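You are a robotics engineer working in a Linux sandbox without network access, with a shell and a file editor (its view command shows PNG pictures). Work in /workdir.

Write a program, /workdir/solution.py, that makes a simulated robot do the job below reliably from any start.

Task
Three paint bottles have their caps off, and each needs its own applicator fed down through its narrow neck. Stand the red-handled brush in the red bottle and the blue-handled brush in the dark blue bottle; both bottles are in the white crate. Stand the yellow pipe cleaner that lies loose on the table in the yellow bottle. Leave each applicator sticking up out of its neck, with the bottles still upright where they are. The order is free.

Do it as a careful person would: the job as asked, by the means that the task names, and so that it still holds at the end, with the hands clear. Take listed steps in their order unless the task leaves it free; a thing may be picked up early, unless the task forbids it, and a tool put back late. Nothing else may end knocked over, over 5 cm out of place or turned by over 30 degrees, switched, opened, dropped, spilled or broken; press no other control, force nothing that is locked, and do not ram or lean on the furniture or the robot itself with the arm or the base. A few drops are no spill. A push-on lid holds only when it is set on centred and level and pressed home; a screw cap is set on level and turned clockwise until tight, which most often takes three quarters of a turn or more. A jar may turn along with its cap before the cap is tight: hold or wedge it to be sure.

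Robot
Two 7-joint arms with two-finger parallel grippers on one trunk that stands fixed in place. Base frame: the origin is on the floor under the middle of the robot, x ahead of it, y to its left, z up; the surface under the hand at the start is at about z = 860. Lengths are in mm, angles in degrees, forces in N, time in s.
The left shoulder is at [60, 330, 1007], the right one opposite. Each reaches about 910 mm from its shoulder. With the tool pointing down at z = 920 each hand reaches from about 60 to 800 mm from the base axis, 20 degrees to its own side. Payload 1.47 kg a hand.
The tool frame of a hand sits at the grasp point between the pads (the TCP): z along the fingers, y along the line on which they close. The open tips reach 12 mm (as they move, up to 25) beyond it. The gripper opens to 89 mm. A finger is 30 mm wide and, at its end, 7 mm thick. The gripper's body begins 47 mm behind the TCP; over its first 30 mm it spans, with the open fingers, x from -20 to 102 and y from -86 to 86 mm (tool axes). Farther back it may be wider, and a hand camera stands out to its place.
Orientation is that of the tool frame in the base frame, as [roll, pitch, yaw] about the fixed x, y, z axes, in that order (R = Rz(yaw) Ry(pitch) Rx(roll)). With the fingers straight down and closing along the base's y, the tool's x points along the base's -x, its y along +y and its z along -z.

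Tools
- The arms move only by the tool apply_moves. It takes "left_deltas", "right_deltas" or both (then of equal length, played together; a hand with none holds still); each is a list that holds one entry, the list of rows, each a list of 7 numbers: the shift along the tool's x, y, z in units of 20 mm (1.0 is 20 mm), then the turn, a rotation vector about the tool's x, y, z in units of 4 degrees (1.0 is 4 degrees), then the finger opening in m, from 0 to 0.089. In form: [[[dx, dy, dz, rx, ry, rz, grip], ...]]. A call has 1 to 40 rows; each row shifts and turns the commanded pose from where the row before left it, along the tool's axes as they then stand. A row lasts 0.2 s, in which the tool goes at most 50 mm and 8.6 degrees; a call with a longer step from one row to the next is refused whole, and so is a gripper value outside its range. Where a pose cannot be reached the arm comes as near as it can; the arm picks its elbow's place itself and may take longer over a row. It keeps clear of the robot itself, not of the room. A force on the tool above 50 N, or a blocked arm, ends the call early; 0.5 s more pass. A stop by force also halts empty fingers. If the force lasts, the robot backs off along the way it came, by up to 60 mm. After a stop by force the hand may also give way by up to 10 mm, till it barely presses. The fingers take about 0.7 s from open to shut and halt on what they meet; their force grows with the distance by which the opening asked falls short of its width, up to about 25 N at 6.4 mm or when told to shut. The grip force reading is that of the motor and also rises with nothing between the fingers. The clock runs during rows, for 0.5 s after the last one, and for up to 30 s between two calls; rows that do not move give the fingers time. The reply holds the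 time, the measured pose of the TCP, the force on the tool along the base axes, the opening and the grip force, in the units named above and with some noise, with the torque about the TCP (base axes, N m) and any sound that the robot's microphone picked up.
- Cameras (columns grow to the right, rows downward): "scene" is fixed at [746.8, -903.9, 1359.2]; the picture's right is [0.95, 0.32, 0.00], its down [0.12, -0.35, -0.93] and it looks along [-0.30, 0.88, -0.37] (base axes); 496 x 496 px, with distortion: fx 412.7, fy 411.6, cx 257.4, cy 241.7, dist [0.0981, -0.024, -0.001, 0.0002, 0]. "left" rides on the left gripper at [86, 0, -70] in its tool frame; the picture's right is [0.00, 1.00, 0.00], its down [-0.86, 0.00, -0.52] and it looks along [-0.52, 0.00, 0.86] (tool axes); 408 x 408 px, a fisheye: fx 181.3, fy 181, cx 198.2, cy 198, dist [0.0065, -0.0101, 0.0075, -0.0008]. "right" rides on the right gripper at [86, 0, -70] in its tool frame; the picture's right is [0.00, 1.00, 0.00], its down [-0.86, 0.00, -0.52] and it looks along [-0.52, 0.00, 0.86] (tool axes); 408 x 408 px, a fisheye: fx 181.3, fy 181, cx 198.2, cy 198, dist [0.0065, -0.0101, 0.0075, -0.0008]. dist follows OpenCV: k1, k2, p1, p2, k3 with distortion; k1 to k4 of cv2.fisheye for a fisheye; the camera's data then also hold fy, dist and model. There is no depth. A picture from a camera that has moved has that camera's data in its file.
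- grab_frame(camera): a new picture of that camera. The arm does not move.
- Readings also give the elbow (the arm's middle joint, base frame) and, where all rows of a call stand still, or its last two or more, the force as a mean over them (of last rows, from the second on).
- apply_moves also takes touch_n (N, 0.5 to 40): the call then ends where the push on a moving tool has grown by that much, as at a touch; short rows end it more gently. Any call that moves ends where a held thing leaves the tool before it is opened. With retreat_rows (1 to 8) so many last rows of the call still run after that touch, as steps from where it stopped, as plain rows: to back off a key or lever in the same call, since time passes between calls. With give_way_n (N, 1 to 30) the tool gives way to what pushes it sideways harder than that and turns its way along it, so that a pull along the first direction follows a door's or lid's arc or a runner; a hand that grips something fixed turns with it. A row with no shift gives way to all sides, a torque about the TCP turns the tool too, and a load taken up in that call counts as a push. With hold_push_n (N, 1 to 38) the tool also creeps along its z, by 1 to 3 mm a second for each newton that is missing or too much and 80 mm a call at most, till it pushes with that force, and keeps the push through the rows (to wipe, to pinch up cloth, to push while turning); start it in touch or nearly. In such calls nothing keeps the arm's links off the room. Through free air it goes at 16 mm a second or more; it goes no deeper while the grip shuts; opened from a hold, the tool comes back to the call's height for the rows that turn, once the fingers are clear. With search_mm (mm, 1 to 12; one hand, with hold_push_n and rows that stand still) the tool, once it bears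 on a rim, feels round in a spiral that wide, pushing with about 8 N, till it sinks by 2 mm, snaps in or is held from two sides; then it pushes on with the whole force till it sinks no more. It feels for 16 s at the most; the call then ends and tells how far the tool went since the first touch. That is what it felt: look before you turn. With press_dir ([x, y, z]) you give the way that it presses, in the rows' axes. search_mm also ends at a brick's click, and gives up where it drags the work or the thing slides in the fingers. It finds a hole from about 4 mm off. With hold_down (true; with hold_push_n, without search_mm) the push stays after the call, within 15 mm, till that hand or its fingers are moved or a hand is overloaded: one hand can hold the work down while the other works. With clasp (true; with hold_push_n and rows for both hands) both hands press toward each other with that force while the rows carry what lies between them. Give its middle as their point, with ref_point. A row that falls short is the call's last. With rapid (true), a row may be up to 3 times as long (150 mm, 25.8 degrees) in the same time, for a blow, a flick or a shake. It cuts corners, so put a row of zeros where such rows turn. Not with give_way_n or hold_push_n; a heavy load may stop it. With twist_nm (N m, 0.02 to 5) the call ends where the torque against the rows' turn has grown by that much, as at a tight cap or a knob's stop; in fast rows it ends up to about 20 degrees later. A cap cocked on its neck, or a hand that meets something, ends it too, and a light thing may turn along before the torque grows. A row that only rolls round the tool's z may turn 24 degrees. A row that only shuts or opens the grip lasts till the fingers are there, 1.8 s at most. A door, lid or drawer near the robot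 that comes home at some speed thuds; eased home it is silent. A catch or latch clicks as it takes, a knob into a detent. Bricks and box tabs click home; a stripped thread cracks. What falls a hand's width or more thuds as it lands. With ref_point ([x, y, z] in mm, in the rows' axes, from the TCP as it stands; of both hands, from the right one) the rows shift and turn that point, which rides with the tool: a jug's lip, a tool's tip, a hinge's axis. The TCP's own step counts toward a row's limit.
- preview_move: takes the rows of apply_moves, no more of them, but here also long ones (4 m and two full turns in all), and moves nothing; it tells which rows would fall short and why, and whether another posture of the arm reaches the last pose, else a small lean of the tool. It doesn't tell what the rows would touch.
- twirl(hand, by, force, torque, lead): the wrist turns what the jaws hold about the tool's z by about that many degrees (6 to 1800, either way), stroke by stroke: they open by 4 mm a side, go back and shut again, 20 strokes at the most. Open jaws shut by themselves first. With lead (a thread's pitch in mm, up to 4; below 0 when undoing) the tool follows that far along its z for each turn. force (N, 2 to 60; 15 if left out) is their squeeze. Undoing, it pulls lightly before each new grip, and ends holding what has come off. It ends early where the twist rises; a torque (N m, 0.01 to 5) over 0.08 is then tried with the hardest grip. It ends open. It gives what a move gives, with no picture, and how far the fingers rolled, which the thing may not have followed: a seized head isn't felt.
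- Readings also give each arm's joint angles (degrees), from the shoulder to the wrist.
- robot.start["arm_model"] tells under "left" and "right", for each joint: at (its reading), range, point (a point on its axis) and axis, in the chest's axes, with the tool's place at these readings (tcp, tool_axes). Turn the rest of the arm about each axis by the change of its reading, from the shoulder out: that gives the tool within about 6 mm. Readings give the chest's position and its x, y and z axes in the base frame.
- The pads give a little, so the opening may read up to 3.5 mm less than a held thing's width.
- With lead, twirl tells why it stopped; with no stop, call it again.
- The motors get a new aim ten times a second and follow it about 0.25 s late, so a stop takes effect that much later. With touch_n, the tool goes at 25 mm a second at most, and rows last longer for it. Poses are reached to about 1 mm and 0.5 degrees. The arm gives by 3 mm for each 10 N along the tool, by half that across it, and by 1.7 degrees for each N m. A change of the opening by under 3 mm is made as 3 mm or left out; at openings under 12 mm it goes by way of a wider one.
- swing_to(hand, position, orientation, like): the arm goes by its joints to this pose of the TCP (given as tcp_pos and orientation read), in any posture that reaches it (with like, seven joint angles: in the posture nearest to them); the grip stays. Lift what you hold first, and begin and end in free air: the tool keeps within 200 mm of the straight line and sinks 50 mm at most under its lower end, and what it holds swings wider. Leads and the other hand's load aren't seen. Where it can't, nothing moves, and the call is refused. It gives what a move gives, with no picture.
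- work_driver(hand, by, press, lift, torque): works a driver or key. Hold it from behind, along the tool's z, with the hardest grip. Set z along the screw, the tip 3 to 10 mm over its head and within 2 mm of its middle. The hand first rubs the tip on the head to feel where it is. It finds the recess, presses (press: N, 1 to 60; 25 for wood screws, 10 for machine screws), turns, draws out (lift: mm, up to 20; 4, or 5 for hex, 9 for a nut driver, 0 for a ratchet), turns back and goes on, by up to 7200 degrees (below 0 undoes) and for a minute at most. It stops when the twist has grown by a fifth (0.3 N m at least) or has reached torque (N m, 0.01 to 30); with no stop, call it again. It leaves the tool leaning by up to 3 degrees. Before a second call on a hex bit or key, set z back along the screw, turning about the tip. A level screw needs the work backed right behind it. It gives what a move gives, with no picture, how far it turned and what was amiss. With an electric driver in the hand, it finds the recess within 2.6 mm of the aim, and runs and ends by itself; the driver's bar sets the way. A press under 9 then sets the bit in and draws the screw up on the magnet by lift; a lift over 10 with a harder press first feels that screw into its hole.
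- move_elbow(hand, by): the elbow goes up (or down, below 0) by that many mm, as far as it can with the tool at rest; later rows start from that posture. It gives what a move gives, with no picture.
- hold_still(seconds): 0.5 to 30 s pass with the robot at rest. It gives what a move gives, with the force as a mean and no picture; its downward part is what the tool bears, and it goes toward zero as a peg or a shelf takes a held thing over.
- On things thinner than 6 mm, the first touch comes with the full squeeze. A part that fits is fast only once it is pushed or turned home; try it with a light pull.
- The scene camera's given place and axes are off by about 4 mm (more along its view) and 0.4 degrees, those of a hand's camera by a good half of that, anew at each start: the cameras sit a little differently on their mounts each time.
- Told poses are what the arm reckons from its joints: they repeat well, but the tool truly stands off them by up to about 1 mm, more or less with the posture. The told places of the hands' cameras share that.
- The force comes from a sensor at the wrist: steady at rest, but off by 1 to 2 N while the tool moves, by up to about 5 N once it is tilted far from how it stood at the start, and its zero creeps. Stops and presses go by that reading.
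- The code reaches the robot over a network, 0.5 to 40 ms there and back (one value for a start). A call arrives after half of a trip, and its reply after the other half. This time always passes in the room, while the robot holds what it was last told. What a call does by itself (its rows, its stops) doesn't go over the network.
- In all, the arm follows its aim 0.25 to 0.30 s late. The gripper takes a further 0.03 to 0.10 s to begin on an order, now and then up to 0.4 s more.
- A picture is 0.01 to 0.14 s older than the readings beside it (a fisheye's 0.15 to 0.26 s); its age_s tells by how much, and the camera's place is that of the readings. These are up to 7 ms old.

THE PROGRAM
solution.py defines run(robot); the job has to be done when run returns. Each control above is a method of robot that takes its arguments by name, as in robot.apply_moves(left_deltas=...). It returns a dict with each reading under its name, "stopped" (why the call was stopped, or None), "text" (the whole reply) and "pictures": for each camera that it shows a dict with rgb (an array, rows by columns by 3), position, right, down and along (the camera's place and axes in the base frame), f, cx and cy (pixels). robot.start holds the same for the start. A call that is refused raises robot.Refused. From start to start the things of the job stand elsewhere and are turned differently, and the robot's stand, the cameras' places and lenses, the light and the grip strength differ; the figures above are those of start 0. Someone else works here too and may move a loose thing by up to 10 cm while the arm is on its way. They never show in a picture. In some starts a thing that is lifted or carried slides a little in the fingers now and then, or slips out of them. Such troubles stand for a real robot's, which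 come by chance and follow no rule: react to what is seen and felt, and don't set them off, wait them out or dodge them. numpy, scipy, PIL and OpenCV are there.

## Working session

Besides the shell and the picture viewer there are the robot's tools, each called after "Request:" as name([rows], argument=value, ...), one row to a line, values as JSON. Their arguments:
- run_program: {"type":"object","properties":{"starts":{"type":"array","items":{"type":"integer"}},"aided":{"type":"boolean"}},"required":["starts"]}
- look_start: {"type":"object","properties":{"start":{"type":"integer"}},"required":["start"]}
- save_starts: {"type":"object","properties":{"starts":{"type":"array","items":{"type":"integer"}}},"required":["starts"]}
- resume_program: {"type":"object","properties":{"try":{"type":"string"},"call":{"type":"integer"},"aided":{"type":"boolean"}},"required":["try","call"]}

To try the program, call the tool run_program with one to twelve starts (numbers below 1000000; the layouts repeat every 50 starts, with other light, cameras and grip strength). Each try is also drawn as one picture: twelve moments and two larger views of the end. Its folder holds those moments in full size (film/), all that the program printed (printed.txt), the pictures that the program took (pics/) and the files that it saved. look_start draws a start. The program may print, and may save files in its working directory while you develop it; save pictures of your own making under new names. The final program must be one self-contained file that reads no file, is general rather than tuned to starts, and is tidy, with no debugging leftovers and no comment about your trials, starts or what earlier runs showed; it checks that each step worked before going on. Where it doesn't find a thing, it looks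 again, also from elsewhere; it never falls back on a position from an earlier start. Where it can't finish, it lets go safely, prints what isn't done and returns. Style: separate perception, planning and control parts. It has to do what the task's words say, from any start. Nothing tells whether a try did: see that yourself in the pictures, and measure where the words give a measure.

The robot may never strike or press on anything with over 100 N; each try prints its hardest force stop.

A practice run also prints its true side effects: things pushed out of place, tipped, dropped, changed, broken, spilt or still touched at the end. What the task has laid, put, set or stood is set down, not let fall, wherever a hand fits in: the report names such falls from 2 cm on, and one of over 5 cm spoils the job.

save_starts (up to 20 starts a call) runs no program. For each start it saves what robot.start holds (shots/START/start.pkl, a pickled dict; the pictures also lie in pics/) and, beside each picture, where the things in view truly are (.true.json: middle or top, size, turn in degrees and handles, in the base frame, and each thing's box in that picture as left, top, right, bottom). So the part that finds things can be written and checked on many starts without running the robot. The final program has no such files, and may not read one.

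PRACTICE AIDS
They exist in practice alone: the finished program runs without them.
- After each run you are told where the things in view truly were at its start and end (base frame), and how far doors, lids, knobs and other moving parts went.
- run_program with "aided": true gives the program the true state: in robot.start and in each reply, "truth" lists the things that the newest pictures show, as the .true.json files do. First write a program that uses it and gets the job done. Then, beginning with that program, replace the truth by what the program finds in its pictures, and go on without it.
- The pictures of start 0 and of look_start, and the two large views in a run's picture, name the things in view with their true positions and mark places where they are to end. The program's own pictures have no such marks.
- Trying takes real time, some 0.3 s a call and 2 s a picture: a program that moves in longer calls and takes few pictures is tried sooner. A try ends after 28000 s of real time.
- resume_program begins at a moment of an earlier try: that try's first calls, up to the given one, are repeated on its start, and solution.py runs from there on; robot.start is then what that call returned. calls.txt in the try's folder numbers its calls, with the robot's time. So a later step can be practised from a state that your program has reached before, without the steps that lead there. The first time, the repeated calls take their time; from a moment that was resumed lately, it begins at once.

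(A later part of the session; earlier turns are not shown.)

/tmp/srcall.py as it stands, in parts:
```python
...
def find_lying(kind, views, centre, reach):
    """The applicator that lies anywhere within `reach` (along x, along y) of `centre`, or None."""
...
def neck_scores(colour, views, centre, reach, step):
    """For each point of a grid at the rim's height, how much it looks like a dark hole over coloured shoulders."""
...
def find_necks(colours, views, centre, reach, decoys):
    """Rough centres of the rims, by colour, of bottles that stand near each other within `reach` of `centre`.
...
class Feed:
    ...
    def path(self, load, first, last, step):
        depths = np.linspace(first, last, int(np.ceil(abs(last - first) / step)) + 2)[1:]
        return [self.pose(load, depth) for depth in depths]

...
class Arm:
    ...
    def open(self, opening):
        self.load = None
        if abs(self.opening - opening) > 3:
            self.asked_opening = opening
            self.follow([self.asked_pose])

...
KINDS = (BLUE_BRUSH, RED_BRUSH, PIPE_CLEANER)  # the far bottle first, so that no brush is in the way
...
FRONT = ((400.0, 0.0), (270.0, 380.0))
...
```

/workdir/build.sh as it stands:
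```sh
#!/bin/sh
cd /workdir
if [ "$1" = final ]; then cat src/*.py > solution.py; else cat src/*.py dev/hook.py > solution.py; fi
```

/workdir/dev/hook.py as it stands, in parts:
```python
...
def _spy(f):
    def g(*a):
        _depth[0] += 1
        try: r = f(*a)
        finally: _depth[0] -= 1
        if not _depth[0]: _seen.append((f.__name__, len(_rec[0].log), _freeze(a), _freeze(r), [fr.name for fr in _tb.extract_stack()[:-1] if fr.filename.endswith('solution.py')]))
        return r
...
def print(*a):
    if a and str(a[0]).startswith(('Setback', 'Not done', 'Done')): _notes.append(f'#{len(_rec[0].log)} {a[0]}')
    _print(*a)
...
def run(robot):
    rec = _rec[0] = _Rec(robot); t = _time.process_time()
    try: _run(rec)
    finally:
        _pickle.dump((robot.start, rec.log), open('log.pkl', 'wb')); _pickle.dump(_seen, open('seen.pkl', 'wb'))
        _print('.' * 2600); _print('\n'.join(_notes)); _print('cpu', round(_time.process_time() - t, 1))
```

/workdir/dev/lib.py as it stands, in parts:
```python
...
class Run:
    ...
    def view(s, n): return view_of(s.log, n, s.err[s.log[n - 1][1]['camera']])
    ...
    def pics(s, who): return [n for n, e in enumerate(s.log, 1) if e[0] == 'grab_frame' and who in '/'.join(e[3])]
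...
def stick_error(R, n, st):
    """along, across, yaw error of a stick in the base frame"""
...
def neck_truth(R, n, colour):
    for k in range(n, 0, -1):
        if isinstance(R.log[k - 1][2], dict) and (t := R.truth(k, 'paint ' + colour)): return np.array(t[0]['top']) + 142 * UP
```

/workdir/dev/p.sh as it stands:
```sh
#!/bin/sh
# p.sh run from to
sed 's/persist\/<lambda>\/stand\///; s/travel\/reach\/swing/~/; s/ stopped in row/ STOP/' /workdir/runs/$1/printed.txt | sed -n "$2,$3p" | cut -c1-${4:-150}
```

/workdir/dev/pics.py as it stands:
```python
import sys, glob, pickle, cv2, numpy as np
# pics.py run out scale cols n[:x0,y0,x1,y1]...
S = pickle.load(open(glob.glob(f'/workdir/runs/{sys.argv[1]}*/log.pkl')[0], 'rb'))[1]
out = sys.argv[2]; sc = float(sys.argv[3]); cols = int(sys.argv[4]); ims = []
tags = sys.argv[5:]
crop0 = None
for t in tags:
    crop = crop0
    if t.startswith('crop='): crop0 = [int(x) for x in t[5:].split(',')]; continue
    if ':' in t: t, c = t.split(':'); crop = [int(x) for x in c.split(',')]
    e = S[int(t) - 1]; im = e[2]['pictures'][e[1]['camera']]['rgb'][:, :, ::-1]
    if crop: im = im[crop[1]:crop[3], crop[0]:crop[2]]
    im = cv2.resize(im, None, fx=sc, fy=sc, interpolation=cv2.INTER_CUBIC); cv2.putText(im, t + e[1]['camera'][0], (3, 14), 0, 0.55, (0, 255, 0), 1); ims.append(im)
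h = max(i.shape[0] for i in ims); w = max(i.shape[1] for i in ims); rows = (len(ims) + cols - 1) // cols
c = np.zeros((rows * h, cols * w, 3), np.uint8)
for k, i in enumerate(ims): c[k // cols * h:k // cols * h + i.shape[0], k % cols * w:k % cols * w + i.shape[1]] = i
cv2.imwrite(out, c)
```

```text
TypeError: _spy.<locals>.g() got an unexpected keyword argument 'doubt'

start 22: the program crashed; ended at 18 s after 18 calls; force stops 0; side effects: none; picture: runs/014_start22/film.png
truly, at the start (base frame, mm): art brush middle [247.0, -84.0, 865.0], turned 40.0 degrees; paint red top [800.0, 37.0, 871.0], turned 180.0 degrees; art brush middle [353.0, 91.0, 865.0], turned -10.0 degrees; paint blue top [848.0, 74.0, 871.0], turned -180.0 degrees; pipe cleaner middle [226.0, -222.0, 855.0], turned 90.0 degrees; paint yellow top [426.0, -236.0, 864.0], turned 22.0 degrees; scribbled scrap middle [474.0, 159.0, 860.0], turned -152.0 degrees; paint bottle middle [426.0, -236.0, 933.0], turned 22.0 degrees; mixing pot middle [500.0, 295.0, 890.0], turned 180.0 degrees; foil dish middle [624.0, 87.0, 872.0], turned -180.0 degrees; paint bowl middle [543.0, -203.0, 918.0], turned -180.0 degrees; paint bowl middle [543.0, -203.0, 910.0], turned -180.0 degrees; small plastic cup middle [690.0, -24.0, 987.0], turned -180.0 degrees; small plastic cup middle [690.0, -24.0, 983.0], turned -180.0 degrees; small plastic cup middle [690.0, -24.0, 979.0], turned -180.0 degrees; small plastic cup middle [690.0, -24.0, 976.0], turned -180.0 degrees
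truly, at the end (base frame, mm): art brush middle [247.0, -84.0, 865.0], turned 40.0 degrees; paint red top [800.0, 37.0, 871.0], turned 180.0 degrees; art brush middle [353.0, 91.0, 865.0], turned -10.0 degrees; paint blue top [848.0, 74.0, 871.0], turned -180.0 degrees; pipe cleaner middle [226.0, -222.0, 855.0], turned 90.0 degrees; paint yellow top [426.0, -236.0, 864.0], turned 22.0 degrees; paint bottle middle [426.0, -236.0, 933.0], turned 22.0 degrees; paint bowl middle [543.0, -203.0, 918.0], turned -180.0 degrees; mixing pot middle [500.0, 295.0, 890.0], turned 180.0 degrees; paint bowl middle [543.0, -203.0, 910.0], turned -180.0 degrees; paint bowl middle [543.0, -203.0, 903.0], turned -180.0 degrees; paint bowl middle [543.0, -203.0, 895.0], turned -180.0 degrees; paint bowl middle [543.0, -203.0, 888.0], turned -180.0 degrees; scribbled scrap middle [474.0, 159.0, 860.0], turned -152.0 degrees; paint pot middle [605.0, 262.0, 890.0], turned 180.0 degrees; craft feather middle [668.0, -209.0, 931.0], turned 147.0 degrees
truly, parts that move: left snap tab of the clear bead box turns from 0 (shut) to 60 (open) degrees: -0 at the start, -0 to -0 on the way, -0 at the end
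...................................................................................................................................................................................................................................................................................................................................................................................................................................................................................................................................................................................................................................................................................................................................................................................................................................................................................................................................................................................................................................................................................................................................................................................

cpu 1.6
Traceback (most recent call last):
  File "solution.py", line 1554, in run
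    try: _run(rec)
         ~~~~^^^^^
  File "solution.py", line 1497, in run
    persist(lambda: job.stand(kind), 4)
    ~~~~~~~^^^^^^^^^^^^^^^^^^^^^^^^^^^^
  File "solution.py", line 1487, in persist
    return step()
  File "solution.py", line 1497, in <lambda>
    persist(lambda: job.stand(kind), 4)
                    ~~~~~~~~~^^^^^^
  File "solution.py", line 1461, in stand
    self.locate(kind)
    ~~~~~~~~~~~^^^^^^
  File "solution.py", line 1239, in locate
    self.search_table(lambda: kind in self.lying and "yellow" in self.necks)
    ~~~~~~~~~~~~~~~~~^^^^^^^^^^^^^^^^^^^^^^^^^^^^^^^^^^^^^^^^^^^^^^^^^^^^^^^
  File "solution.py", line 1217, in search_table
    and (stick := find_lying(kind, views, *FRONT))}
                  ~~~~~~~~~~^^^^^^^^^^^^^^^^^^^^^
  File "solution.py", line 1519, in g
    try: r = f(*a)
             ~^^^^
  File "solution.py", line 443, in find_lying
    return right_way_round(match.stick, [(view, np.eye(4)) for view in views], doubt=0.0)
TypeError: _spy.<locals>.g() got an unexpected keyword argument 'doubt'

start 23: the program crashed; ended at 17 s after 18 calls; force stops 0; side effects: none; picture: runs/014_start23/film.png
truly, at the start (base frame, mm): art brush middle [457.0, -51.0, 865.0], turned -4.0 degrees; paint red top [800.0, 37.0, 871.0], turned 180.0 degrees; art brush middle [273.0, 96.0, 865.0], turned 109.0 degrees; pipe cleaner middle [226.0, -222.0, 855.0], turned 90.0 degrees; paint yellow top [437.0, 63.0, 864.0], turned -63.0 degrees; paint bottle middle [437.0, 63.0, 933.0], turned -63.0 degrees; scribbled scrap middle [474.0, 159.0, 860.0], turned -152.0 degrees; mixing pot middle [500.0, 295.0, 890.0], turned 180.0 degrees; paint bowl middle [543.0, -203.0, 918.0], turned 180.0 degrees; paint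 bowl middle [543.0, -203.0, 910.0], turned 180.0 degrees; paint bowl middle [543.0, -203.0, 903.0], turned 180.0 degrees; paint bowl middle [543.0, -203.0, 895.0], turned 180.0 degrees; paint pot middle [605.0, 262.0, 890.0], turned 180.0 degrees; foil dish middle [624.0, 87.0, 872.0], turned 180.0 degrees; paint bowl middle [543.0, -203.0, 888.0], turned 180.0 degrees; small plastic cup middle [690.0, -24.0, 987.0], turned 180.0 degrees
truly, at the end (base frame, mm): art brush middle [457.0, -51.0, 865.0], turned -4.0 degrees; paint red top [800.0, 37.0, 871.0], turned 180.0 degrees; art brush middle [273.0, 96.0, 865.0], turned 109.0 degrees; paint blue top [848.0, 74.0, 871.0], turned 180.0 degrees; pipe cleaner middle [226.0, -222.0, 855.0], turned 90.0 degrees; paint yellow top [437.0, 63.0, 864.0], turned -63.0 degrees; paint bowl middle [543.0, -203.0, 918.0], turned 180.0 degrees; mixing pot middle [500.0, 295.0, 890.0], turned 180.0 degrees; paint bowl middle [543.0, -203.0, 910.0], turned 180.0 degrees; paint bowl middle [543.0, -203.0, 903.0], turned 180.0 degrees; paint bowl middle [543.0, -203.0, 895.0], turned 180.0 degrees; paint bottle middle [437.0, 63.0, 933.0], turned -63.0 degrees; paint bowl middle [543.0, -203.0, 888.0], turned 180.0 degrees; scribbled scrap middle [474.0, 159.0, 860.0], turned -152.0 degrees; paint pot middle [605.0, 262.0, 890.0], turned 180.0 degrees; craft feather middle [667.0, -210.0, 931.0], turned 147.0 degrees
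truly, parts that move: left snap tab of the clear bead box turns from 0 (shut) to 60 (open) degrees: -0 at the start, -0 to -0 on the way, -0 at the end
...................................................................................................................................................................................................................................................................................................................................................................................................................................................................................................................................................................................................................................................................................................................................................................................................................................................................................................................................................................................................................................................................................................................................................................................

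cpu 1.6
Traceback (most recent call last):
  File "solution.py", line 1554, in run
    try: _run(rec)
         ~~~~^^^^^
  File "solution.py", line 1497, in run
    persist(lambda: job.stand(kind), 4)
    ~~~~~~~^^^^^^^^^^^^^^^^^^^^^^^^^^^^
  File "solution.py", line 1487, in persist
    return step()
  File "solution.py", line 1497, in <lambda>
    persist(lambda: job.stand(kind), 4)
                    ~~~~~~~~~^^^^^^
  File "solution.py", line 1461, in stand
    self.locate(kind)
    ~~~~~~~~~~~^^^^^^
  File "solution.py", line 1239, in locate
    self.search_table(lambda: kind in self.lying and "yellow" in self.necks)
    ~~~~~~~~~~~~~~~~~^^^^^^^^^^^^^^^^^^^^^^^^^^^^^^^^^^^^^^^^^^^^^^^^^^^^^^^
  File "solution.py", line 1217, in search_table
    and (stick := find_lying(kind, views, *FRONT))}
                  ~~~~~~~~~~^^^^^^^^^^^^^^^^^^^^^
  File "solution.py", line 1519, in g
    try: r = f(*a)
             ~^^^^
  File "solution.py", line 443, in find_lying
    return right_way_round(match.stick, [(view, np.eye(4)) for view in views], doubt=0.0)
TypeError: _spy.<locals>.g() got an unexpected keyword argument 'doubt'

start 24: the program crashed; ended at 17 s after 18 calls; force stops 0; side effects: none; picture: runs/014_start24/film.png
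truly, at the start (base frame, mm): art brush middle [415.0, -115.0, 865.0], turned 123.0 degrees; paint red top [800.0, 37.0, 871.0], turned 180.0 degrees; art brush middle [237.0, 134.0, 865.0], turned -42.0 degrees; paint blue top [848.0, 74.0, 871.0], turned 180.0 degrees; pipe cleaner middle [226.0, -222.0, 855.0], turned 90.0 degrees; paint yellow top [425.0, -278.0, 864.0], turned -34.0 degrees; paint bottle middle [425.0, -278.0, 933.0], turned -34.0 degrees; scribbled scrap middle [474.0, 159.0, 860.0], turned -152.0 degrees; paint bowl middle [543.0, -203.0, 918.0], turned 180.0 degrees; paint bowl middle [543.0, -203.0, 910.0], turned 180.0 degrees; paint bowl middle [543.0, -203.0, 903.0], turned 180.0 degrees; paint bowl middle [543.0, -203.0, 895.0], turned 180.0 degrees; mixing pot middle [500.0, 295.0, 890.0], turned 180.0 degrees; paint bowl middle [543.0, -203.0, 888.0], turned 180.0 degrees; left snap tab of the clear bead box middle [488.0, -363.0, 890.0], turned to -0.0 degrees (shut 0.0, open 60.0); foil dish middle [624.0, 87.0, 872.0], turned 180.0 degrees
truly, at the end (base frame, mm): art brush middle [415.0, -115.0, 865.0], turned 123.0 degrees; paint red top [800.0, 37.0, 871.0], turned 180.0 degrees; art brush middle [237.0, 134.0, 865.0], turned -42.0 degrees; paint blue top [848.0, 74.0, 871.0], turned 180.0 degrees; pipe cleaner middle [226.0, -222.0, 855.0], turned 90.0 degrees; paint yellow top [425.0, -278.0, 864.0], turned -34.0 degrees; paint bowl middle [543.0, -203.0, 918.0], turned 180.0 degrees; mixing pot middle [500.0, 295.0, 890.0], turned 180.0 degrees; paint bowl middle [543.0, -203.0, 910.0], turned 180.0 degrees; paint bottle middle [425.0, -278.0, 933.0], turned -34.0 degrees; paint bowl middle [543.0, -203.0, 903.0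], turned 180.0 degrees; paint bowl middle [543.0, -203.0, 895.0], turned 180.0 degrees; paint bowl middle [543.0, -203.0, 888.0], turned 180.0 degrees; scribbled scrap middle [474.0, 159.0, 860.0], turned -152.0 degrees; paint pot middle [605.0, 262.0, 890.0], turned 180.0 degrees; craft feather middle [667.0, -210.0, 931.0], turned 147.0 degrees
truly, parts that move: left snap tab of the clear bead box turns from 0 (shut) to 60 (open) degrees: -0 at the start, -0 to -0 on the way, -0 at the end
...................................................................................................................................................................................................................................................................................................................................................................................................................................................................................................................................................................................................................................................................................................................................................................................................................................................................................................................................................................................................................................................................................................................................................................................

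cpu 1.4
Traceback (most recent call last):
  File "solution.py", line 1554, in run
    try: _run(rec)
         ~~~~^^^^^
  File "solution.py", line 1497, in run
    persist(lambda: job.stand(kind), 4)
    ~~~~~~~^^^^^^^^^^^^^^^^^^^^^^^^^^^^
  File "solution.py", line 1487, in persist
    return step()
  File "solution.py", line 1497, in <lambda>
    persist(lambda: job.stand(kind), 4)
                    ~~~~~~~~~^^^^^^
  File "solution.py", line 1461, in stand
    self.locate(kind)
    ~~~~~~~~~~~^^^^^^
  File "solution.py", line 1239, in locate
    self.search_table(lambda: kind in self.lying and "yellow" in self.necks)
    ~~~~~~~~~~~~~~~~~^^^^^^^^^^^^^^^^^^^^^^^^^^^^^^^^^^^^^^^^^^^^^^^^^^^^^^^
  File "solution.py", line 1217, in search_table
    and (stick := find_lying(kind, views, *FRONT))}
                  ~~~~~~~~~~^^^^^^^^^^^^^^^^^^^^^
  File "solution.py", line 1519, in g
    try: r = f(*a)
             ~^^^^
  File "solution.py", line 443, in find_lying
    return right_way_round(match.stick, [(view, np.eye(4)) for view in views], doubt=0.0)
TypeError: _spy.<locals>.g() got an unexpected keyword argument 'doubt'

start 25: the program crashed; ended at 18 s after 18 calls; force stops 0; side effects: none; picture: runs/014_start25/film.png
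truly, at the start (base frame, mm): art brush middle [324.0, 97.0, 865.0], turned -128.0 degrees; paint red top [800.0, 37.0, 871.0], turned 180.0 degrees; art brush middle [443.0, -38.0, 865.0], turned -178.0 degrees; paint blue top [848.0, 74.0, 871.0], turned 180.0 degrees; pipe cleaner middle [226.0, -222.0, 855.0], turned 90.0 degrees; paint yellow top [419.0, -123.0, 864.0], turned -64.0 degrees; paint bottle middle [419.0, -123.0, 933.0], turned -64.0 degrees; paint bowl middle [543.0, -203.0, 918.0], turned 180.0 degrees; paint bowl middle [543.0, -203.0, 910.0], turned 180.0 degrees; paint bowl middle [543.0, -203.0, 903.0], turned 180.0 degrees; paint bowl middle [543.0, -203.0, 895.0], turned 180.0 degrees; paint bowl middle [543.0, -203.0, 888.0], turned 180.0 degrees; left snap tab of the clear bead box middle [488.0, -363.0, 890.0], turned to -0.0 degrees (shut 0.0, open 60.0); scribbled scrap middle [474.0, 159.0, 860.0], turned -152.0 degrees; mixing pot middle [500.0, 295.0, 890.0], turned 180.0 degrees; craft feather middle [675.0, -209.0, 937.0], turned 151.0 degrees
truly, at the end (base frame, mm): art brush middle [324.0, 97.0, 865.0], turned -128.0 degrees; paint red top [800.0, 37.0, 871.0], turned 180.0 degrees; art brush middle [443.0, -38.0, 865.0], turned -178.0 degrees; paint blue top [848.0, 74.0, 871.0], turned 180.0 degrees; pipe cleaner middle [226.0, -222.0, 855.0], turned 90.0 degrees; paint yellow top [419.0, -123.0, 864.0], turned -64.0 degrees; paint bottle middle [419.0, -123.0, 933.0], turned -64.0 degrees; paint bowl middle [543.0, -203.0, 918.0], turned 180.0 degrees; mixing pot middle [500.0, 295.0, 890.0], turned 180.0 degrees; paint bowl middle [543.0, -203.0, 910.0], turned 180.0 degrees; paint bowl middle [543.0, -203.0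, 903.0], turned 180.0 degrees; paint bowl middle [543.0, -203.0, 895.0], turned 180.0 degrees; paint bowl middle [543.0, -203.0, 888.0], turned 180.0 degrees; scribbled scrap middle [474.0, 159.0, 860.0], turned -152.0 degrees; paint pot middle [605.0, 262.0, 890.0], turned 180.0 degrees; craft feather middle [667.0, -210.0, 931.0], turned 147.0 degrees
truly, parts that move: left snap tab of the clear bead box turns from 0 (shut) to 60 (open) degrees: -0 at the start, -0 to -0 on the way, -0 at the end
...................................................................................................................................................................................................................................................................................................................................................................................................................................................................................................................................................................................................................................................................................................................................................................................................................................................................................................................................................................................................................................................................................................................................................................................

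cpu 1.6
Traceback (most recent call last):
  File "solution.py", line 1554, in run
    try: _run(rec)
         ~~~~^^^^^
  File "solution.py", line 1497, in run
    persist(lambda: job.stand(kind), 4)
    ~~~~~~~^^^^^^^^^^^^^^^^^^^^^^^^^^^^
  File "solution.py", line 1487, in persist
    return step()
  File "solution.py", line 1497, in <lambda>
    persist(lambda: job.stand(kind), 4)
                    ~~~~~~~~~^^^^^^
  File "solution.py", line 1461, in stand
    self.locate(kind)
    ~~~~~~~~~~~^^^^^^
  File "solution.py", line 1239, in locate
    self.search_table(lambda: kind in self.lying and "yellow" in self.necks)
    ~~~~~~~~~~~~~~~~~^^^^^^^^^^^^^^^^^^^^^^^^^^^^^^^^^^^^^^^^^^^^^^^^^^^^^^^
  File "solution.py", line 1217, in search_table
    and (stick := find_lying(kind, views, *FRONT))}
                  ~~~~~~~~~~^^^^^^^^^^^^^^^^^^^^^
  File "solution.py", line 1519, in g
    try: r = f(*a)
             ~^^^^
  File "solution.py", line 443, in find_lying
    return right_way_round(match.stick, [(view, np.eye(4)) for view in views], doubt=0.0)
TypeError: _spy.<locals>.g() got an unexpected keyword argument 'doubt'

start 26: the program crashed; ended at 18 s after 18 calls; force stops 0; side effects: none; picture: runs/014_start26/film.png
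truly, at the start (base frame, mm): art brush middle [416.0, -10.0, 865.0], turned -167.0 degrees; paint red top [800.0, -13.0, 871.0], turned 180.0 degrees; art brush middle [252.0, -43.0, 865.0], turned 74.0 degrees; paint blue top [848.0, 24.0, 871.0], turned 180.0 degrees; pipe cleaner middle [226.0, -272.0, 855.0], turned 90.0 degrees; paint yellow top [277.0, -214.0, 864.0], turned 22.0 degrees; paint bottle middle [277.0, -214.0, 933.0], turned 22.0 degrees; scribbled scrap middle [474.0, 109.0, 860.0], turned -152.0 degrees; paint bowl middle [543.0, -253.0, 918.0], turned 180.0 degrees; paint bowl middle [543.0, -253.0, 910.0], turned 180.0 degrees; paint bowl middle [543.0, -253.0, 903.0], turned 180.0 degrees; mixing pot middle [500.0, 245.0, 890.0], turned 180.0 degrees; paint bowl middle [543.0, -253.0, 895.0], turned 180.0 degrees; left snap tab of the clear bead box middle [488.0, -413.0, 890.0], turned to -0.0 degrees (shut 0.0, open 60.0); paint bowl middle [543.0, -253.0, 888.0], turned 180.0 degrees; paint pot middle [605.0, 212.0, 890.0], turned 180.0 degrees
truly, at the end (base frame, mm): art brush middle [416.0, -10.0, 865.0], turned -167.0 degrees; paint red top [800.0, -13.0, 871.0], turned 180.0 degrees; art brush middle [252.0, -43.0, 865.0], turned 74.0 degrees; paint blue top [848.0, 24.0, 871.0], turned 180.0 degrees; pipe cleaner middle [226.0, -272.0, 855.0], turned 90.0 degrees; paint yellow top [277.0, -214.0, 864.0], turned 22.0 degrees; mixing pot middle [500.0, 245.0, 890.0], turned 180.0 degrees; paint bowl middle [543.0, -253.0, 918.0], turned 180.0 degrees; paint bowl middle [543.0, -253.0, 910.0], turned 180.0 degrees; paint bowl middle [543.0, -253.0, 903.0], turned 180.0 degrees; paint pot middle [605.0, 212.0, 890.0], turned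 180.0 degrees; paint bowl middle [543.0, -253.0, 895.0], turned 180.0 degrees; paint bottle middle [277.0, -214.0, 933.0], turned 22.0 degrees; paint bowl middle [543.0, -253.0, 888.0], turned 180.0 degrees; scribbled scrap middle [474.0, 109.0, 860.0], turned -152.0 degrees; small plastic cup middle [690.0, -74.0, 987.0], turned 180.0 degrees
truly, parts that move: left snap tab of the clear bead box turns from 0 (shut) to 60 (open) degrees: -0 at the start, -0 to -0 on the way, -0 at the end
...................................................................................................................................................................................................................................................................................................................................................................................................................................................................................................................................................................................................................................................................................................................................................................................................................................................................................................................................................................................................................................................................................................................................................................................

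cpu 1.8
Traceback (most recent call last):
  File "solution.py", line 1554, in run
    try: _run(rec)
         ~~~~^^^^^
  File "solution.py", line 1497, in run
    persist(lambda: job.stand(kind), 4)
    ~~~~~~~^^^^^^^^^^^^^^^^^^^^^^^^^^^^
  File "solution.py", line 1487, in persist
    return step()
  File "solution.py", line 1497, in <lambda>
    persist(lambda: job.stand(kind), 4)
                    ~~~~~~~~~^^^^^^
  File "solution.py", line 1461, in stand
    self.locate(kind)
    ~~~~~~~~~~~^^^^^^
  File "solution.py", line 1239, in locate
    self.search_table(lambda: kind in self.lying and "yellow" in self.necks)
    ~~~~~~~~~~~~~~~~~^^^^^^^^^^^^^^^^^^^^^^^^^^^^^^^^^^^^^^^^^^^^^^^^^^^^^^^
  File "solution.py", line 1217, in search_table
    and (stick := find_lying(kind, views, *FRONT))}
                  ~~~~~~~~~~^^^^^^^^^^^^^^^^^^^^^
  File "solution.py", line 1519, in g
    try: r = f(*a)
             ~^^^^
  File "solution.py", line 443, in find_lying
    return right_way_round(match.stick, [(view, np.eye(4)) for view in views], doubt=0.0)
TypeError: _spy.<locals>.g() got an unexpected keyword argument 'doubt'

start 27: the program crashed; ended at 18 s after 18 calls; force stops 0; side effects: none; picture: runs/014_start27/film.png
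truly, at the start (base frame, mm): art brush middle [234.0, -40.0, 865.0], turned -88.0 degrees; paint red top [800.0, 87.0, 871.0], turned 180.0 degrees; art brush middle [369.0, 132.0, 865.0], turned -7.0 degrees; paint blue top [848.0, 124.0, 871.0], turned 180.0 degrees; pipe cleaner middle [226.0, -172.0, 855.0], turned 90.0 degrees; paint yellow top [348.0, -83.0, 864.0], turned 0.0 degrees; paint bottle middle [348.0, -83.0, 933.0], turned 0.0 degrees; scribbled scrap middle [474.0, 209.0, 860.0], turned -152.0 degrees; paint bowl middle [543.0, -153.0, 918.0], turned 180.0 degrees; paint bowl middle [543.0, -153.0, 910.0], turned 180.0 degrees; paint bowl middle [543.0, -153.0, 903.0], turned 180.0 degrees; paint bowl middle [543.0, -153.0, 895.0], turned 180.0 degrees; paint bowl middle [543.0, -153.0, 888.0], turned 180.0 degrees; left snap tab of the clear bead box middle [488.0, -313.0, 890.0], turned to -0.0 degrees (shut 0.0, open 60.0); mixing pot middle [500.0, 345.0, 890.0], turned 180.0 degrees; foil dish middle [624.0, 137.0, 872.0], turned 180.0 degrees
truly, at the end (base frame, mm): art brush middle [234.0, -40.0, 865.0], turned -88.0 degrees; paint red top [800.0, 87.0, 871.0], turned 180.0 degrees; art brush middle [369.0, 132.0, 865.0], turned -7.0 degrees; paint blue top [848.0, 124.0, 871.0], turned 180.0 degrees; pipe cleaner middle [226.0, -172.0, 855.0], turned 90.0 degrees; paint yellow top [348.0, -83.0, 864.0], turned 0.0 degrees; paint bowl middle [543.0, -153.0, 918.0], turned 180.0 degrees; paint bottle middle [348.0, -83.0, 933.0], turned 0.0 degrees; paint bowl middle [543.0, -153.0, 910.0], turned 180.0 degrees; paint bowl middle [543.0, -153.0, 903.0], turned 180.0 degrees; paint bowl middle [543.0, -153.0, 895.0], turned 180.0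 degrees; paint bowl middle [543.0, -153.0, 888.0], turned 180.0 degrees; scribbled scrap middle [474.0, 209.0, 860.0], turned -152.0 degrees; mixing pot middle [500.0, 345.0, 890.0], turned 180.0 degrees; paint pot middle [605.0, 312.0, 890.0], turned 180.0 degrees; craft feather middle [667.0, -160.0, 931.0], turned 147.0 degrees
truly, parts that move: left snap tab of the clear bead box turns from 0 (shut) to 60 (open) degrees: -0 at the start, -0 to -0 on the way, -0 at the end
...................................................................................................................................................................................................................................................................................................................................................................................................................................................................................................................................................................................................................................................................................................................................................................................................................................................................................................................................................................................................................................................................................................................................................................................

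cpu 1.7
Traceback (most recent call last):
  File "solution.py", line 1554, in run
    try: _run(rec)
         ~~~~^^^^^
  File "solution.py", line 1497, in run
    persist(lambda: job.stand(kind), 4)
    ~~~~~~~^^^^^^^^^^^^^^^^^^^^^^^^^^^^
  File "solution.py", line 1487, in persist
    return step()
  File "solution.py", line 1497, in <lambda>
    persist(lambda: job.stand(kind), 4)
                    ~~~~~~~~~^^^^^^
  File "solution.py", line 1461, in stand
    self.locate(kind)
    ~~~~~~~~~~~^^^^^^
  File "solution.py", line 1239, in locate
    self.search_table(lambda: kind in self.lying and "yellow" in self.necks)
    ~~~~~~~~~~~~~~~~~^^^^^^^^^^^^^^^^^^^^^^^^^^^^^^^^^^^^^^^^^^^^^^^^^^^^^^^
  File "solution.py", line 1217, in search_table
    and (stick := find_lying(kind, views, *FRONT))}
                  ~~~~~~~~~~^^^^^^^^^^^^^^^^^^^^^
  File "solution.py", line 1519, in g
    try: r = f(*a)
             ~^^^^
  File "solution.py", line 443, in find_lying
    return right_way_round(match.stick, [(view, np.eye(4)) for view in views], doubt=0.0)
TypeError: _spy.<locals>.g() got an unexpected keyword argument 'doubt'

start 36: the program crashed; ended at 17 s after 18 calls; force stops 0; side effects: none; picture: runs/014_start36/film.png
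truly, at the start (base frame, mm): art brush middle [452.0, -157.0, 865.0], turned -104.0 degrees; paint red top [800.0, 37.0, 871.0], turned 180.0 degrees; art brush middle [245.0, -12.0, 865.0], turned 97.0 degrees; paint blue top [848.0, 74.0, 871.0], turned 180.0 degrees; pipe cleaner middle [226.0, -222.0, 855.0], turned 90.0 degrees; paint yellow top [376.0, -154.0, 864.0], turned -94.0 degrees; paint bottle middle [376.0, -154.0, 933.0], turned -94.0 degrees; paint bowl middle [543.0, -203.0, 918.0], turned 180.0 degrees; paint bowl middle [543.0, -203.0, 910.0], turned 180.0 degrees; paint bowl middle [543.0, -203.0, 903.0], turned 180.0 degrees; left snap tab of the clear bead box middle [488.0, -363.0, 890.0], turned to -0.0 degrees (shut 0.0, open 60.0); paint bowl middle [543.0, -203.0, 895.0], turned 180.0 degrees; paint bowl middle [543.0, -203.0, 888.0], turned 180.0 degrees; clear bead box lid middle [545.0, -431.0, 892.0], turned to -0.0 degrees (shut 0.0, open 100.0); craft feather middle [667.0, -210.0, 931.0], turned 147.0 degrees; craft feather middle [675.0, -209.0, 937.0], turned 151.0 degrees
truly, at the end (base frame, mm): art brush middle [452.0, -157.0, 865.0], turned -104.0 degrees; paint red top [800.0, 37.0, 871.0], turned 180.0 degrees; art brush middle [245.0, -12.0, 865.0], turned 97.0 degrees; paint blue top [848.0, 74.0, 871.0], turned 180.0 degrees; pipe cleaner middle [226.0, -222.0, 855.0], turned 90.0 degrees; paint yellow top [376.0, -154.0, 864.0], turned -94.0 degrees; paint bottle middle [376.0, -154.0, 933.0], turned -94.0 degrees; paint bowl middle [543.0, -203.0, 918.0], turned 180.0 degrees; mixing pot middle [500.0, 295.0, 890.0], turned 180.0 degrees; paint bowl middle [543.0, -203.0, 910.0], turned 180.0 degrees; paint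 bowl middle [543.0, -203.0, 903.0], turned 180.0 degrees; paint bowl middle [543.0, -203.0, 895.0], turned 180.0 degrees; paint bowl middle [543.0, -203.0, 888.0], turned 180.0 degrees; scribbled scrap middle [474.0, 159.0, 860.0], turned -152.0 degrees; paint pot middle [605.0, 262.0, 890.0], turned 180.0 degrees; craft feather middle [667.0, -210.0, 931.0], turned 147.0 degrees
truly, parts that move: left snap tab of the clear bead box turns from 0 (shut) to 60 (open) degrees: -0 at the start, -0 to -0 on the way, -0 at the end; clear bead box lid turns from 0 (shut) to 100 (open) degrees: -0 at the start, -0 to -0 on the way, -0 at the end
...................................................................................................................................................................................................................................................................................................................................................................................................................................................................................................................................................................................................................................................................................................................................................................................................................................................................................................................................................................................................................................................................................................................................................................................

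cpu 1.4
Traceback (most recent call last):
  File "solution.py", line 1554, in run
    try: _run(rec)
         ~~~~^^^^^
  File "solution.py", line 1497, in run
    persist(lambda: job.stand(kind), 4)
    ~~~~~~~^^^^^^^^^^^^^^^^^^^^^^^^^^^^
  File "solution.py", line 1487, in persist
    return step()
  File "solution.py", line 1497, in <lambda>
    persist(lambda: job.stand(kind), 4)
                    ~~~~~~~~~^^^^^^
  File "solution.py", line 1461, in stand
    self.locate(kind)
    ~~~~~~~~~~~^^^^^^
  File "solution.py", line 1239, in locate
    self.search_table(lambda: kind in self.lying and "yellow" in self.necks)
    ~~~~~~~~~~~~~~~~~^^^^^^^^^^^^^^^^^^^^^^^^^^^^^^^^^^^^^^^^^^^^^^^^^^^^^^^
  File "solution.py", line 1217, in search_table
    and (stick := find_lying(kind, views, *FRONT))}
                  ~~~~~~~~~~^^^^^^^^^^^^^^^^^^^^^
  File "solution.py", line 1519, in g
    try: r = f(*a)
             ~^^^^
  File "solution.py", line 443, in find_lying
    return right_way_round(match.stick, [(view, np.eye(4)) for view in views], doubt=0.0)
TypeError: _spy.<locals>.g() got an unexpected keyword argument 'doubt'
```

```bash
cd /workdir && sed -i 's/    def g(\*a):/    def g(*a, **k):/; s/try: r = f(\*a)/try: r = f(*a, **k)/' dev/hook.py && ./build.sh && cat > dev/survtest.py <<'E'
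import sys, os; sys.path.insert(0,'/workdir/dev')
from lib import *
import srcall as S
runs=[os.path.basename(d) for a in sys.argv[1:] for d in sorted(glob.glob(f'/workdir/runs/{a}*'))]
sc=[]
o1=S.match_stick
def spy(*a):
    r=o1(*a); sc.append(r.score); return r
S.match_stick=spy
for run in runs:
    R=Run(run+'/.'); ns=[n for n in R.pics('survey') if n<24]; views=[R.view(n) for n in ns]; n=ns[-1]
    s=f'{run[9:]:2} {len(views)}'
    for kind in KINDS:
        sc.clear(); r=S.find_lying(kind,views,*FRONT)
        e=next((e for k in ns[::-1] if r and (e:=stick_error(R,k,r)) and e[1]<30),None)
        s+=' | %.2f %.2f %s'%(sc[0],max(sc[2],sc[4]),'None' if not r else 'x' if not e else '%3.0f,%2.0f,%3.0f'%e[:3])
    t=neck_truth(R,n,'yellow'); m,pts=neck_scores('yellow',views,*FRONT,1.5); d=np.linalg.norm(pts[...,:2]-t[:2],axis=2)
    s+=' | yel %.2f %.2f e%.0f'%(m[d<14].max(),m[d>45].max(),np.linalg.norm(find_necks(['yellow'],views,*FRONT,[])['yellow']-t))
    print(s)
E
python3 dev/survtest.py 014
```

```text
10 9 | 0.25 0.33   1, 3, -0 | 0.32 0.36  -2, 1, -1 | 0.27 0.31  -1, 4,nan | yel 0.34 0.13 e2
16 9 | 0.09 0.15  -5, 1,  0 | 0.33 0.36   0, 2,  0 | 0.18 0.21  -2, 2,nan | yel 0.36 0.17 e2
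19 9 | 0.14 0.18  -2, 3,  0 | 0.30 0.28  -1, 2,  1 | 0.21 0.22  -3, 4,nan | yel 0.40 0.14 e3
20 9 | 0.24 0.31  -1, 3, -0 | 0.31 0.32   4, 1,  0 | 0.32 0.33  -3, 2,nan | yel 0.46 0.18 e1
21 9 | 0.26 0.37  -0, 1,  0 | 0.36 0.38  -0, 3,  0 | 0.25 0.28  -1, 3,nan | yel 0.40 0.16 e1
22 9 | 0.26 0.26  -2, 2,  0 | 0.35 0.33  -2, 1, -0 | 0.25 0.25  -1, 5,nan | yel 0.40 0.14 e2
23 9 | 0.21 0.31   2, 4, -0 | 0.23 0.20  -2, 1, -1 | 0.26 0.28  -1, 2,nan | yel 0.27 0.13 e1
24 9 | 0.17 0.17  -0, 2, -0 | 0.36 0.26   1, 4, -0 | 0.24 0.26  -2, 5,nan | yel 0.30 0.15 e4
25 9 | 0.27 0.30   3, 2, -0 | 0.30 0.29   2, 1,  0 | 0.21 0.25  -2, 5,nan | yel 0.42 0.15 e2
26 9 | 0.26 0.36  -2, 1,  0 | 0.32 0.35   3, 1,  0 | 0.08 0.09  -1, 2,nan | yel 0.38 0.15 e1
27 9 | 0.26 0.30  -3, 1,  0 | 0.36 0.43   1, 2, -1 | 0.35 0.35   0, 4,nan | yel 0.43 0.19 e1
36 9 | 0.23 0.36  -1, 4,  0 | 0.25 0.28   3, 3,  0 | 0.26 0.27  -2, 5,nan | yel 0.40 0.13 e1
```

```bash
cd /workdir && for s in 10 16 20; do dev/p.sh 014_start$s 1 6 130 | grep swing; done; python3 dev/pics.py 014_start16 v/a.png 1.0 3 2 4 6 8 10 12
```

```text
  #1 4s swing locate/search_table/survey/reach/swing r [238.9, -131.9, 1110.2] q [51, -51, 2, 137, -6, 81, 32] F [0.0, -0.2, 0.0] 
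  #3 8s swing locate/search_table/survey/reach/swing l [319.3, 292.2, 1110.6] q [6, -54, 0, 139, 3, 80, -14] F [0.1, 0.4, 0.3] w 8
  #5 9s swing locate/search_table/survey/reach/swing r [319.1, -192.3, 1109.8] q [29, -48, 0, 136, -2, 77, 9] F [0.1, -0.2, -0.2] 
  #1 4s swing locate/search_table/survey/reach/swing r [238.8, -132.4, 1109.9] q [50, -51, 2, 137, -6, 81, 32] F [0.1, 0.0, 0.2] w
  #3 8s swing locate/search_table/survey/reach/swing l [319.5, 292.3, 1110.1] q [5, -54, 0, 138, 3, 80, -14] F [-0.1, -0.1, -0.4] 
  #5 9s swing locate/search_table/survey/reach/swing r [319.6, -192.2, 1110.8] q [29, -47, 0, 136, -2, 77, 10] F [-0.1, 0.1, 0.2] 
  #1 4s swing locate/search_table/survey/reach/swing r [238.5, -131.6, 1110.6] q [51, -51, 2, 137, -6, 81, 33] F [0.6, -0.1, -0.1]
  #3 8s swing locate/search_table/survey/reach/swing l [319.1, 292.6, 1110.3] q [5, -54, 0, 139, 3, 80, -14] F [-0.2, -0.6, 0.4] w
  #5 9s swing locate/search_table/survey/reach/swing r [318.9, -192.5, 1110.1] q [29, -48, 0, 136, -2, 77, 10] F [-0.1, -0.1, 0.2]
```

View /workdir/v/a.png

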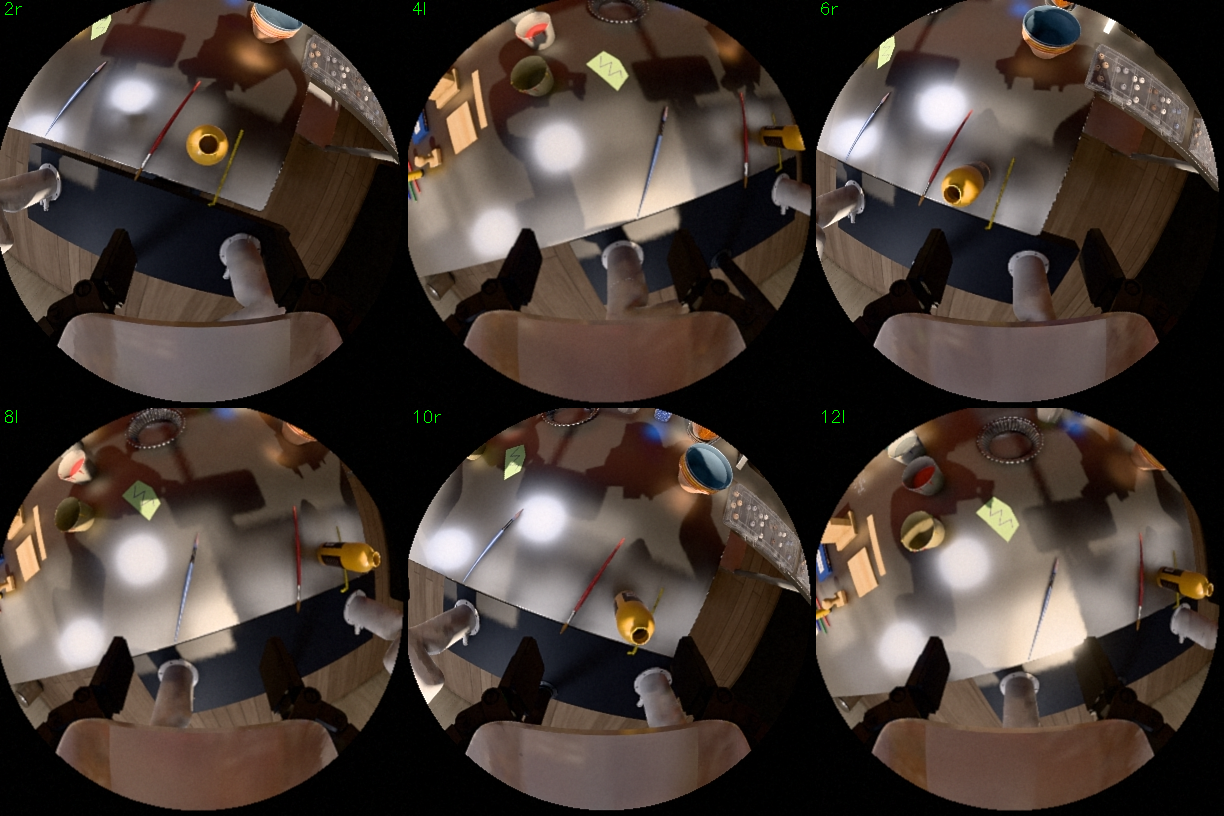

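```bash
cd /workdir && sed -i "s/_print('.' \* 2600); /_print(' ' * 2600); /" dev/hook.py && ./build.sh && python3 -c "import ast;ast.parse(open('solution.py').read())" && (python3 -m pyflakes /tmp/srcall.py 2>&1 | head)
```

```text
python3.13: No module named pyflakes
```

Request:
run_program(starts=[16,10], aided=true)

```text
start 16: the program ran to its end; ended at 360 s after 207 calls; force stops 0; side effects: none; picture: runs/015_start16/film.png
truly, at the start (base frame, mm): art brush middle [310.0, -42.0, 865.0], turned 166.0 degrees; paint red top [850.0, 87.0, 871.0], turned 180.0 degrees; art brush middle [323.0, 195.0, 865.0], turned -32.0 degrees; paint blue top [898.0, 124.0, 871.0], turned 180.0 degrees; pipe cleaner middle [276.0, -172.0, 855.0], turned 90.0 degrees; paint yellow top [305.0, -119.0, 864.0], turned 3.0 degrees; paint bottle middle [305.0, -119.0, 933.0], turned 3.0 degrees; scribbled scrap middle [524.0, 209.0, 860.0], turned -152.0 degrees; paint bowl middle [593.0, -153.0, 918.0], turned 180.0 degrees; paint bowl middle [593.0, -153.0, 910.0], turned 180.0 degrees; paint bowl middle [593.0, -153.0, 903.0], turned 180.0 degrees; paint bowl middle [593.0, -153.0, 895.0], turned 180.0 degrees; left snap tab of the clear bead box middle [538.0, -313.0, 890.0], turned to -0.0 degrees (shut 0.0, open 60.0); paint bowl middle [593.0, -153.0, 888.0], turned 180.0 degrees; mixing pot middle [550.0, 345.0, 890.0], turned 180.0 degrees; foil dish middle [674.0, 137.0, 872.0], turned 180.0 degrees
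truly, at the end (base frame, mm): art brush middle [848.0, 88.0, 983.0], turned -5.0 degrees; paint red top [850.0, 87.0, 871.0], turned 180.0 degrees; art brush middle [897.0, 125.0, 983.0], turned -1.0 degrees; paint blue top [898.0, 124.0, 871.0], turned 180.0 degrees; pipe cleaner middle [297.0, -127.0, 990.0], turned 136.0 degrees; paint yellow top [305.0, -119.0, 864.0], turned 3.0 degrees; right snap tab of the clear bead box middle [542.0, -453.0, 890.0], turned to -0.0 degrees (shut 0.0, open 60.0); mixing pot middle [550.0, 345.0, 890.0], turned 180.0 degrees; left snap tab of the clear bead box middle [538.0, -313.0, 890.0], turned to -0.0 degrees (shut 0.0, open 60.0); clear bead box lid middle [595.0, -381.0, 892.0], turned to -0.0 degrees (shut 0.0, open 100.0); wooden plaque middle [560.0, 560.0, 864.0], turned 180.0 degrees; left snap tab of the frosted bead box middle [560.0, -643.0, 890.0], turned to -0.0 degrees (shut 0.0, open 60.0); wooden bead middle [598.0, -447.0, 869.0], turned 180.0 degrees; clear bead box middle [594.0, -381.0, 875.0], turned -179.0 degrees; wooden stirrer middle [600.0, 490.0, 861.0], turned 176.0 degrees; wooden bead middle [622.0, -481.0, 869.0], turned 180.0 degrees
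truly, parts that move: left snap tab of the clear bead box turns from 0 (shut) to 60 (open) degrees: -0 at the start, -0 to -0 on the way, -0 at the end; right snap tab of the clear bead box turns from 0 (shut) to 60 (open) degrees: -0 at the start, -0 to -0 on the way, -0 at the end; craft glue pump slides from 0 (shut) to 13 (open) mm: -0 at the start, -0 to -0 on the way, -0 at the end; clear bead box lid turns from 0 (shut) to 100 (open) degrees: -0 at the start, -0 to -0 on the way, -0 at the end; left snap tab of the frosted bead box turns from 0 (shut) to 60 (open) degrees: -0 at the start, -0 to -0 on the way, -0 at the end
                                                                                                                                                                                                                                                                                                                                                                                                                                                                                                                                                                                                                                                                                                                                                                                                                                                                                                                                                                                                                                                                                                                                                                                                                                                                                                                                                                                                                                                                                                                                                                                                                                                                                                                                                                                                                               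                                                                                                                                                                                                                                                                                                                                                                                                                                                                                                                                                                                                                                                                                                  
#207 Done: all three applicators stand in their bottles.
cpu 43.9

start 10: the program ran to its end; ended at 274 s after 166 calls; force stops 0; side effects: none; picture: runs/015_start10/film.png
truly, at the start (base frame, mm): art brush middle [374.0, -48.0, 865.0], turned 10.0 degrees; paint red top [800.0, 37.0, 871.0], turned 180.0 degrees; art brush middle [330.0, 121.0, 865.0], turned -133.0 degrees; paint blue top [848.0, 74.0, 871.0], turned 180.0 degrees; pipe cleaner middle [226.0, -222.0, 855.0], turned 90.0 degrees; paint yellow top [194.0, -27.0, 864.0], turned 83.0 degrees; scribbled scrap middle [474.0, 159.0, 860.0], turned -152.0 degrees; mixing pot middle [500.0, 295.0, 890.0], turned 180.0 degrees; paint bottle middle [194.0, -27.0, 933.0], turned 83.0 degrees; paint bowl middle [543.0, -203.0, 918.0], turned 180.0 degrees; paint bowl middle [543.0, -203.0, 910.0], turned 180.0 degrees; paint bowl middle [543.0, -203.0, 903.0], turned 180.0 degrees; paint bowl middle [543.0, -203.0, 895.0], turned 180.0 degrees; paint bowl middle [543.0, -203.0, 888.0], turned 180.0 degrees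; paint pot middle [605.0, 262.0, 890.0], turned 180.0 degrees; left snap tab of the clear bead box middle [488.0, -363.0, 890.0], turned to -0.0 degrees (shut 0.0, open 60.0)
truly, at the end (base frame, mm): art brush middle [798.0, 36.0, 983.0], turned -12.0 degrees; paint red top [800.0, 37.0, 871.0], turned 180.0 degrees; art brush middle [847.0, 75.0, 983.0], turned -5.0 degrees; paint blue top [848.0, 74.0, 871.0], turned 180.0 degrees; pipe cleaner middle [205.0, -26.0, 993.0], turned -75.0 degrees; paint yellow top [194.0, -27.0, 864.0], turned 83.0 degrees; right snap tab of the clear bead box middle [492.0, -503.0, 890.0], turned to -0.0 degrees (shut 0.0, open 60.0); left snap tab of the clear bead box middle [488.0, -363.0, 890.0], turned to -0.0 degrees (shut 0.0, open 60.0); clear bead box lid middle [545.0, -431.0, 892.0], turned to -0.0 degrees (shut 0.0, open 100.0); wooden plaque middle [510.0, 510.0, 864.0], turned 180.0 degrees; rubber stamp middle [490.0, 630.0, 899.0], turned -102.0 degrees; wooden bead middle [548.0, -497.0, 869.0], turned 180.0 degrees; clear bead box middle [544.0, -431.0, 875.0], turned -179.0 degrees; glue stick cap middle [490.0, 730.0, 943.0], turned -90.0 degrees; mixing pot middle [500.0, 295.0, 890.0], turned 180.0 degrees; wooden bead middle [555.0, -409.0, 869.0], turned 180.0 degrees
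truly, parts that move: left snap tab of the clear bead box turns from 0 (shut) to 60 (open) degrees: -0 at the start, -0 to -0 on the way, -0 at the end; right snap tab of the clear bead box turns from 0 (shut) to 60 (open) degrees: -0 at the start, -0 to -0 on the way, -0 at the end; craft glue pump slides from 0 (shut) to 13 (open) mm: -0 at the start, -0 to -0 on the way, -0 at the end; clear bead box lid turns from 0 (shut) to 100 (open) degrees: -0 at the start, -0 to -0 on the way, -0 at the end; left snap tab of the frosted bead box turns from 0 (shut) to 60 (open) degrees: -0 at the start, -0 to -0 on the way, -0 at the end
                                                                                                                                                                                                                                                                                                                                                                                                                                                                                                                                                                                                                                                                                                                                                                                                                                                                                                                                                                                                                                                                                                                                                                                                                                                                                                                                                                                                                                                                                                                                                                                                                                                                                                                                                                                                                               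                                                                                                                                                                                                                                                                                                                                                                                                                                                                                                                                                                                                                                                                                                  
#166 Done: all three applicators stand in their bottles.
cpu 32.1
```

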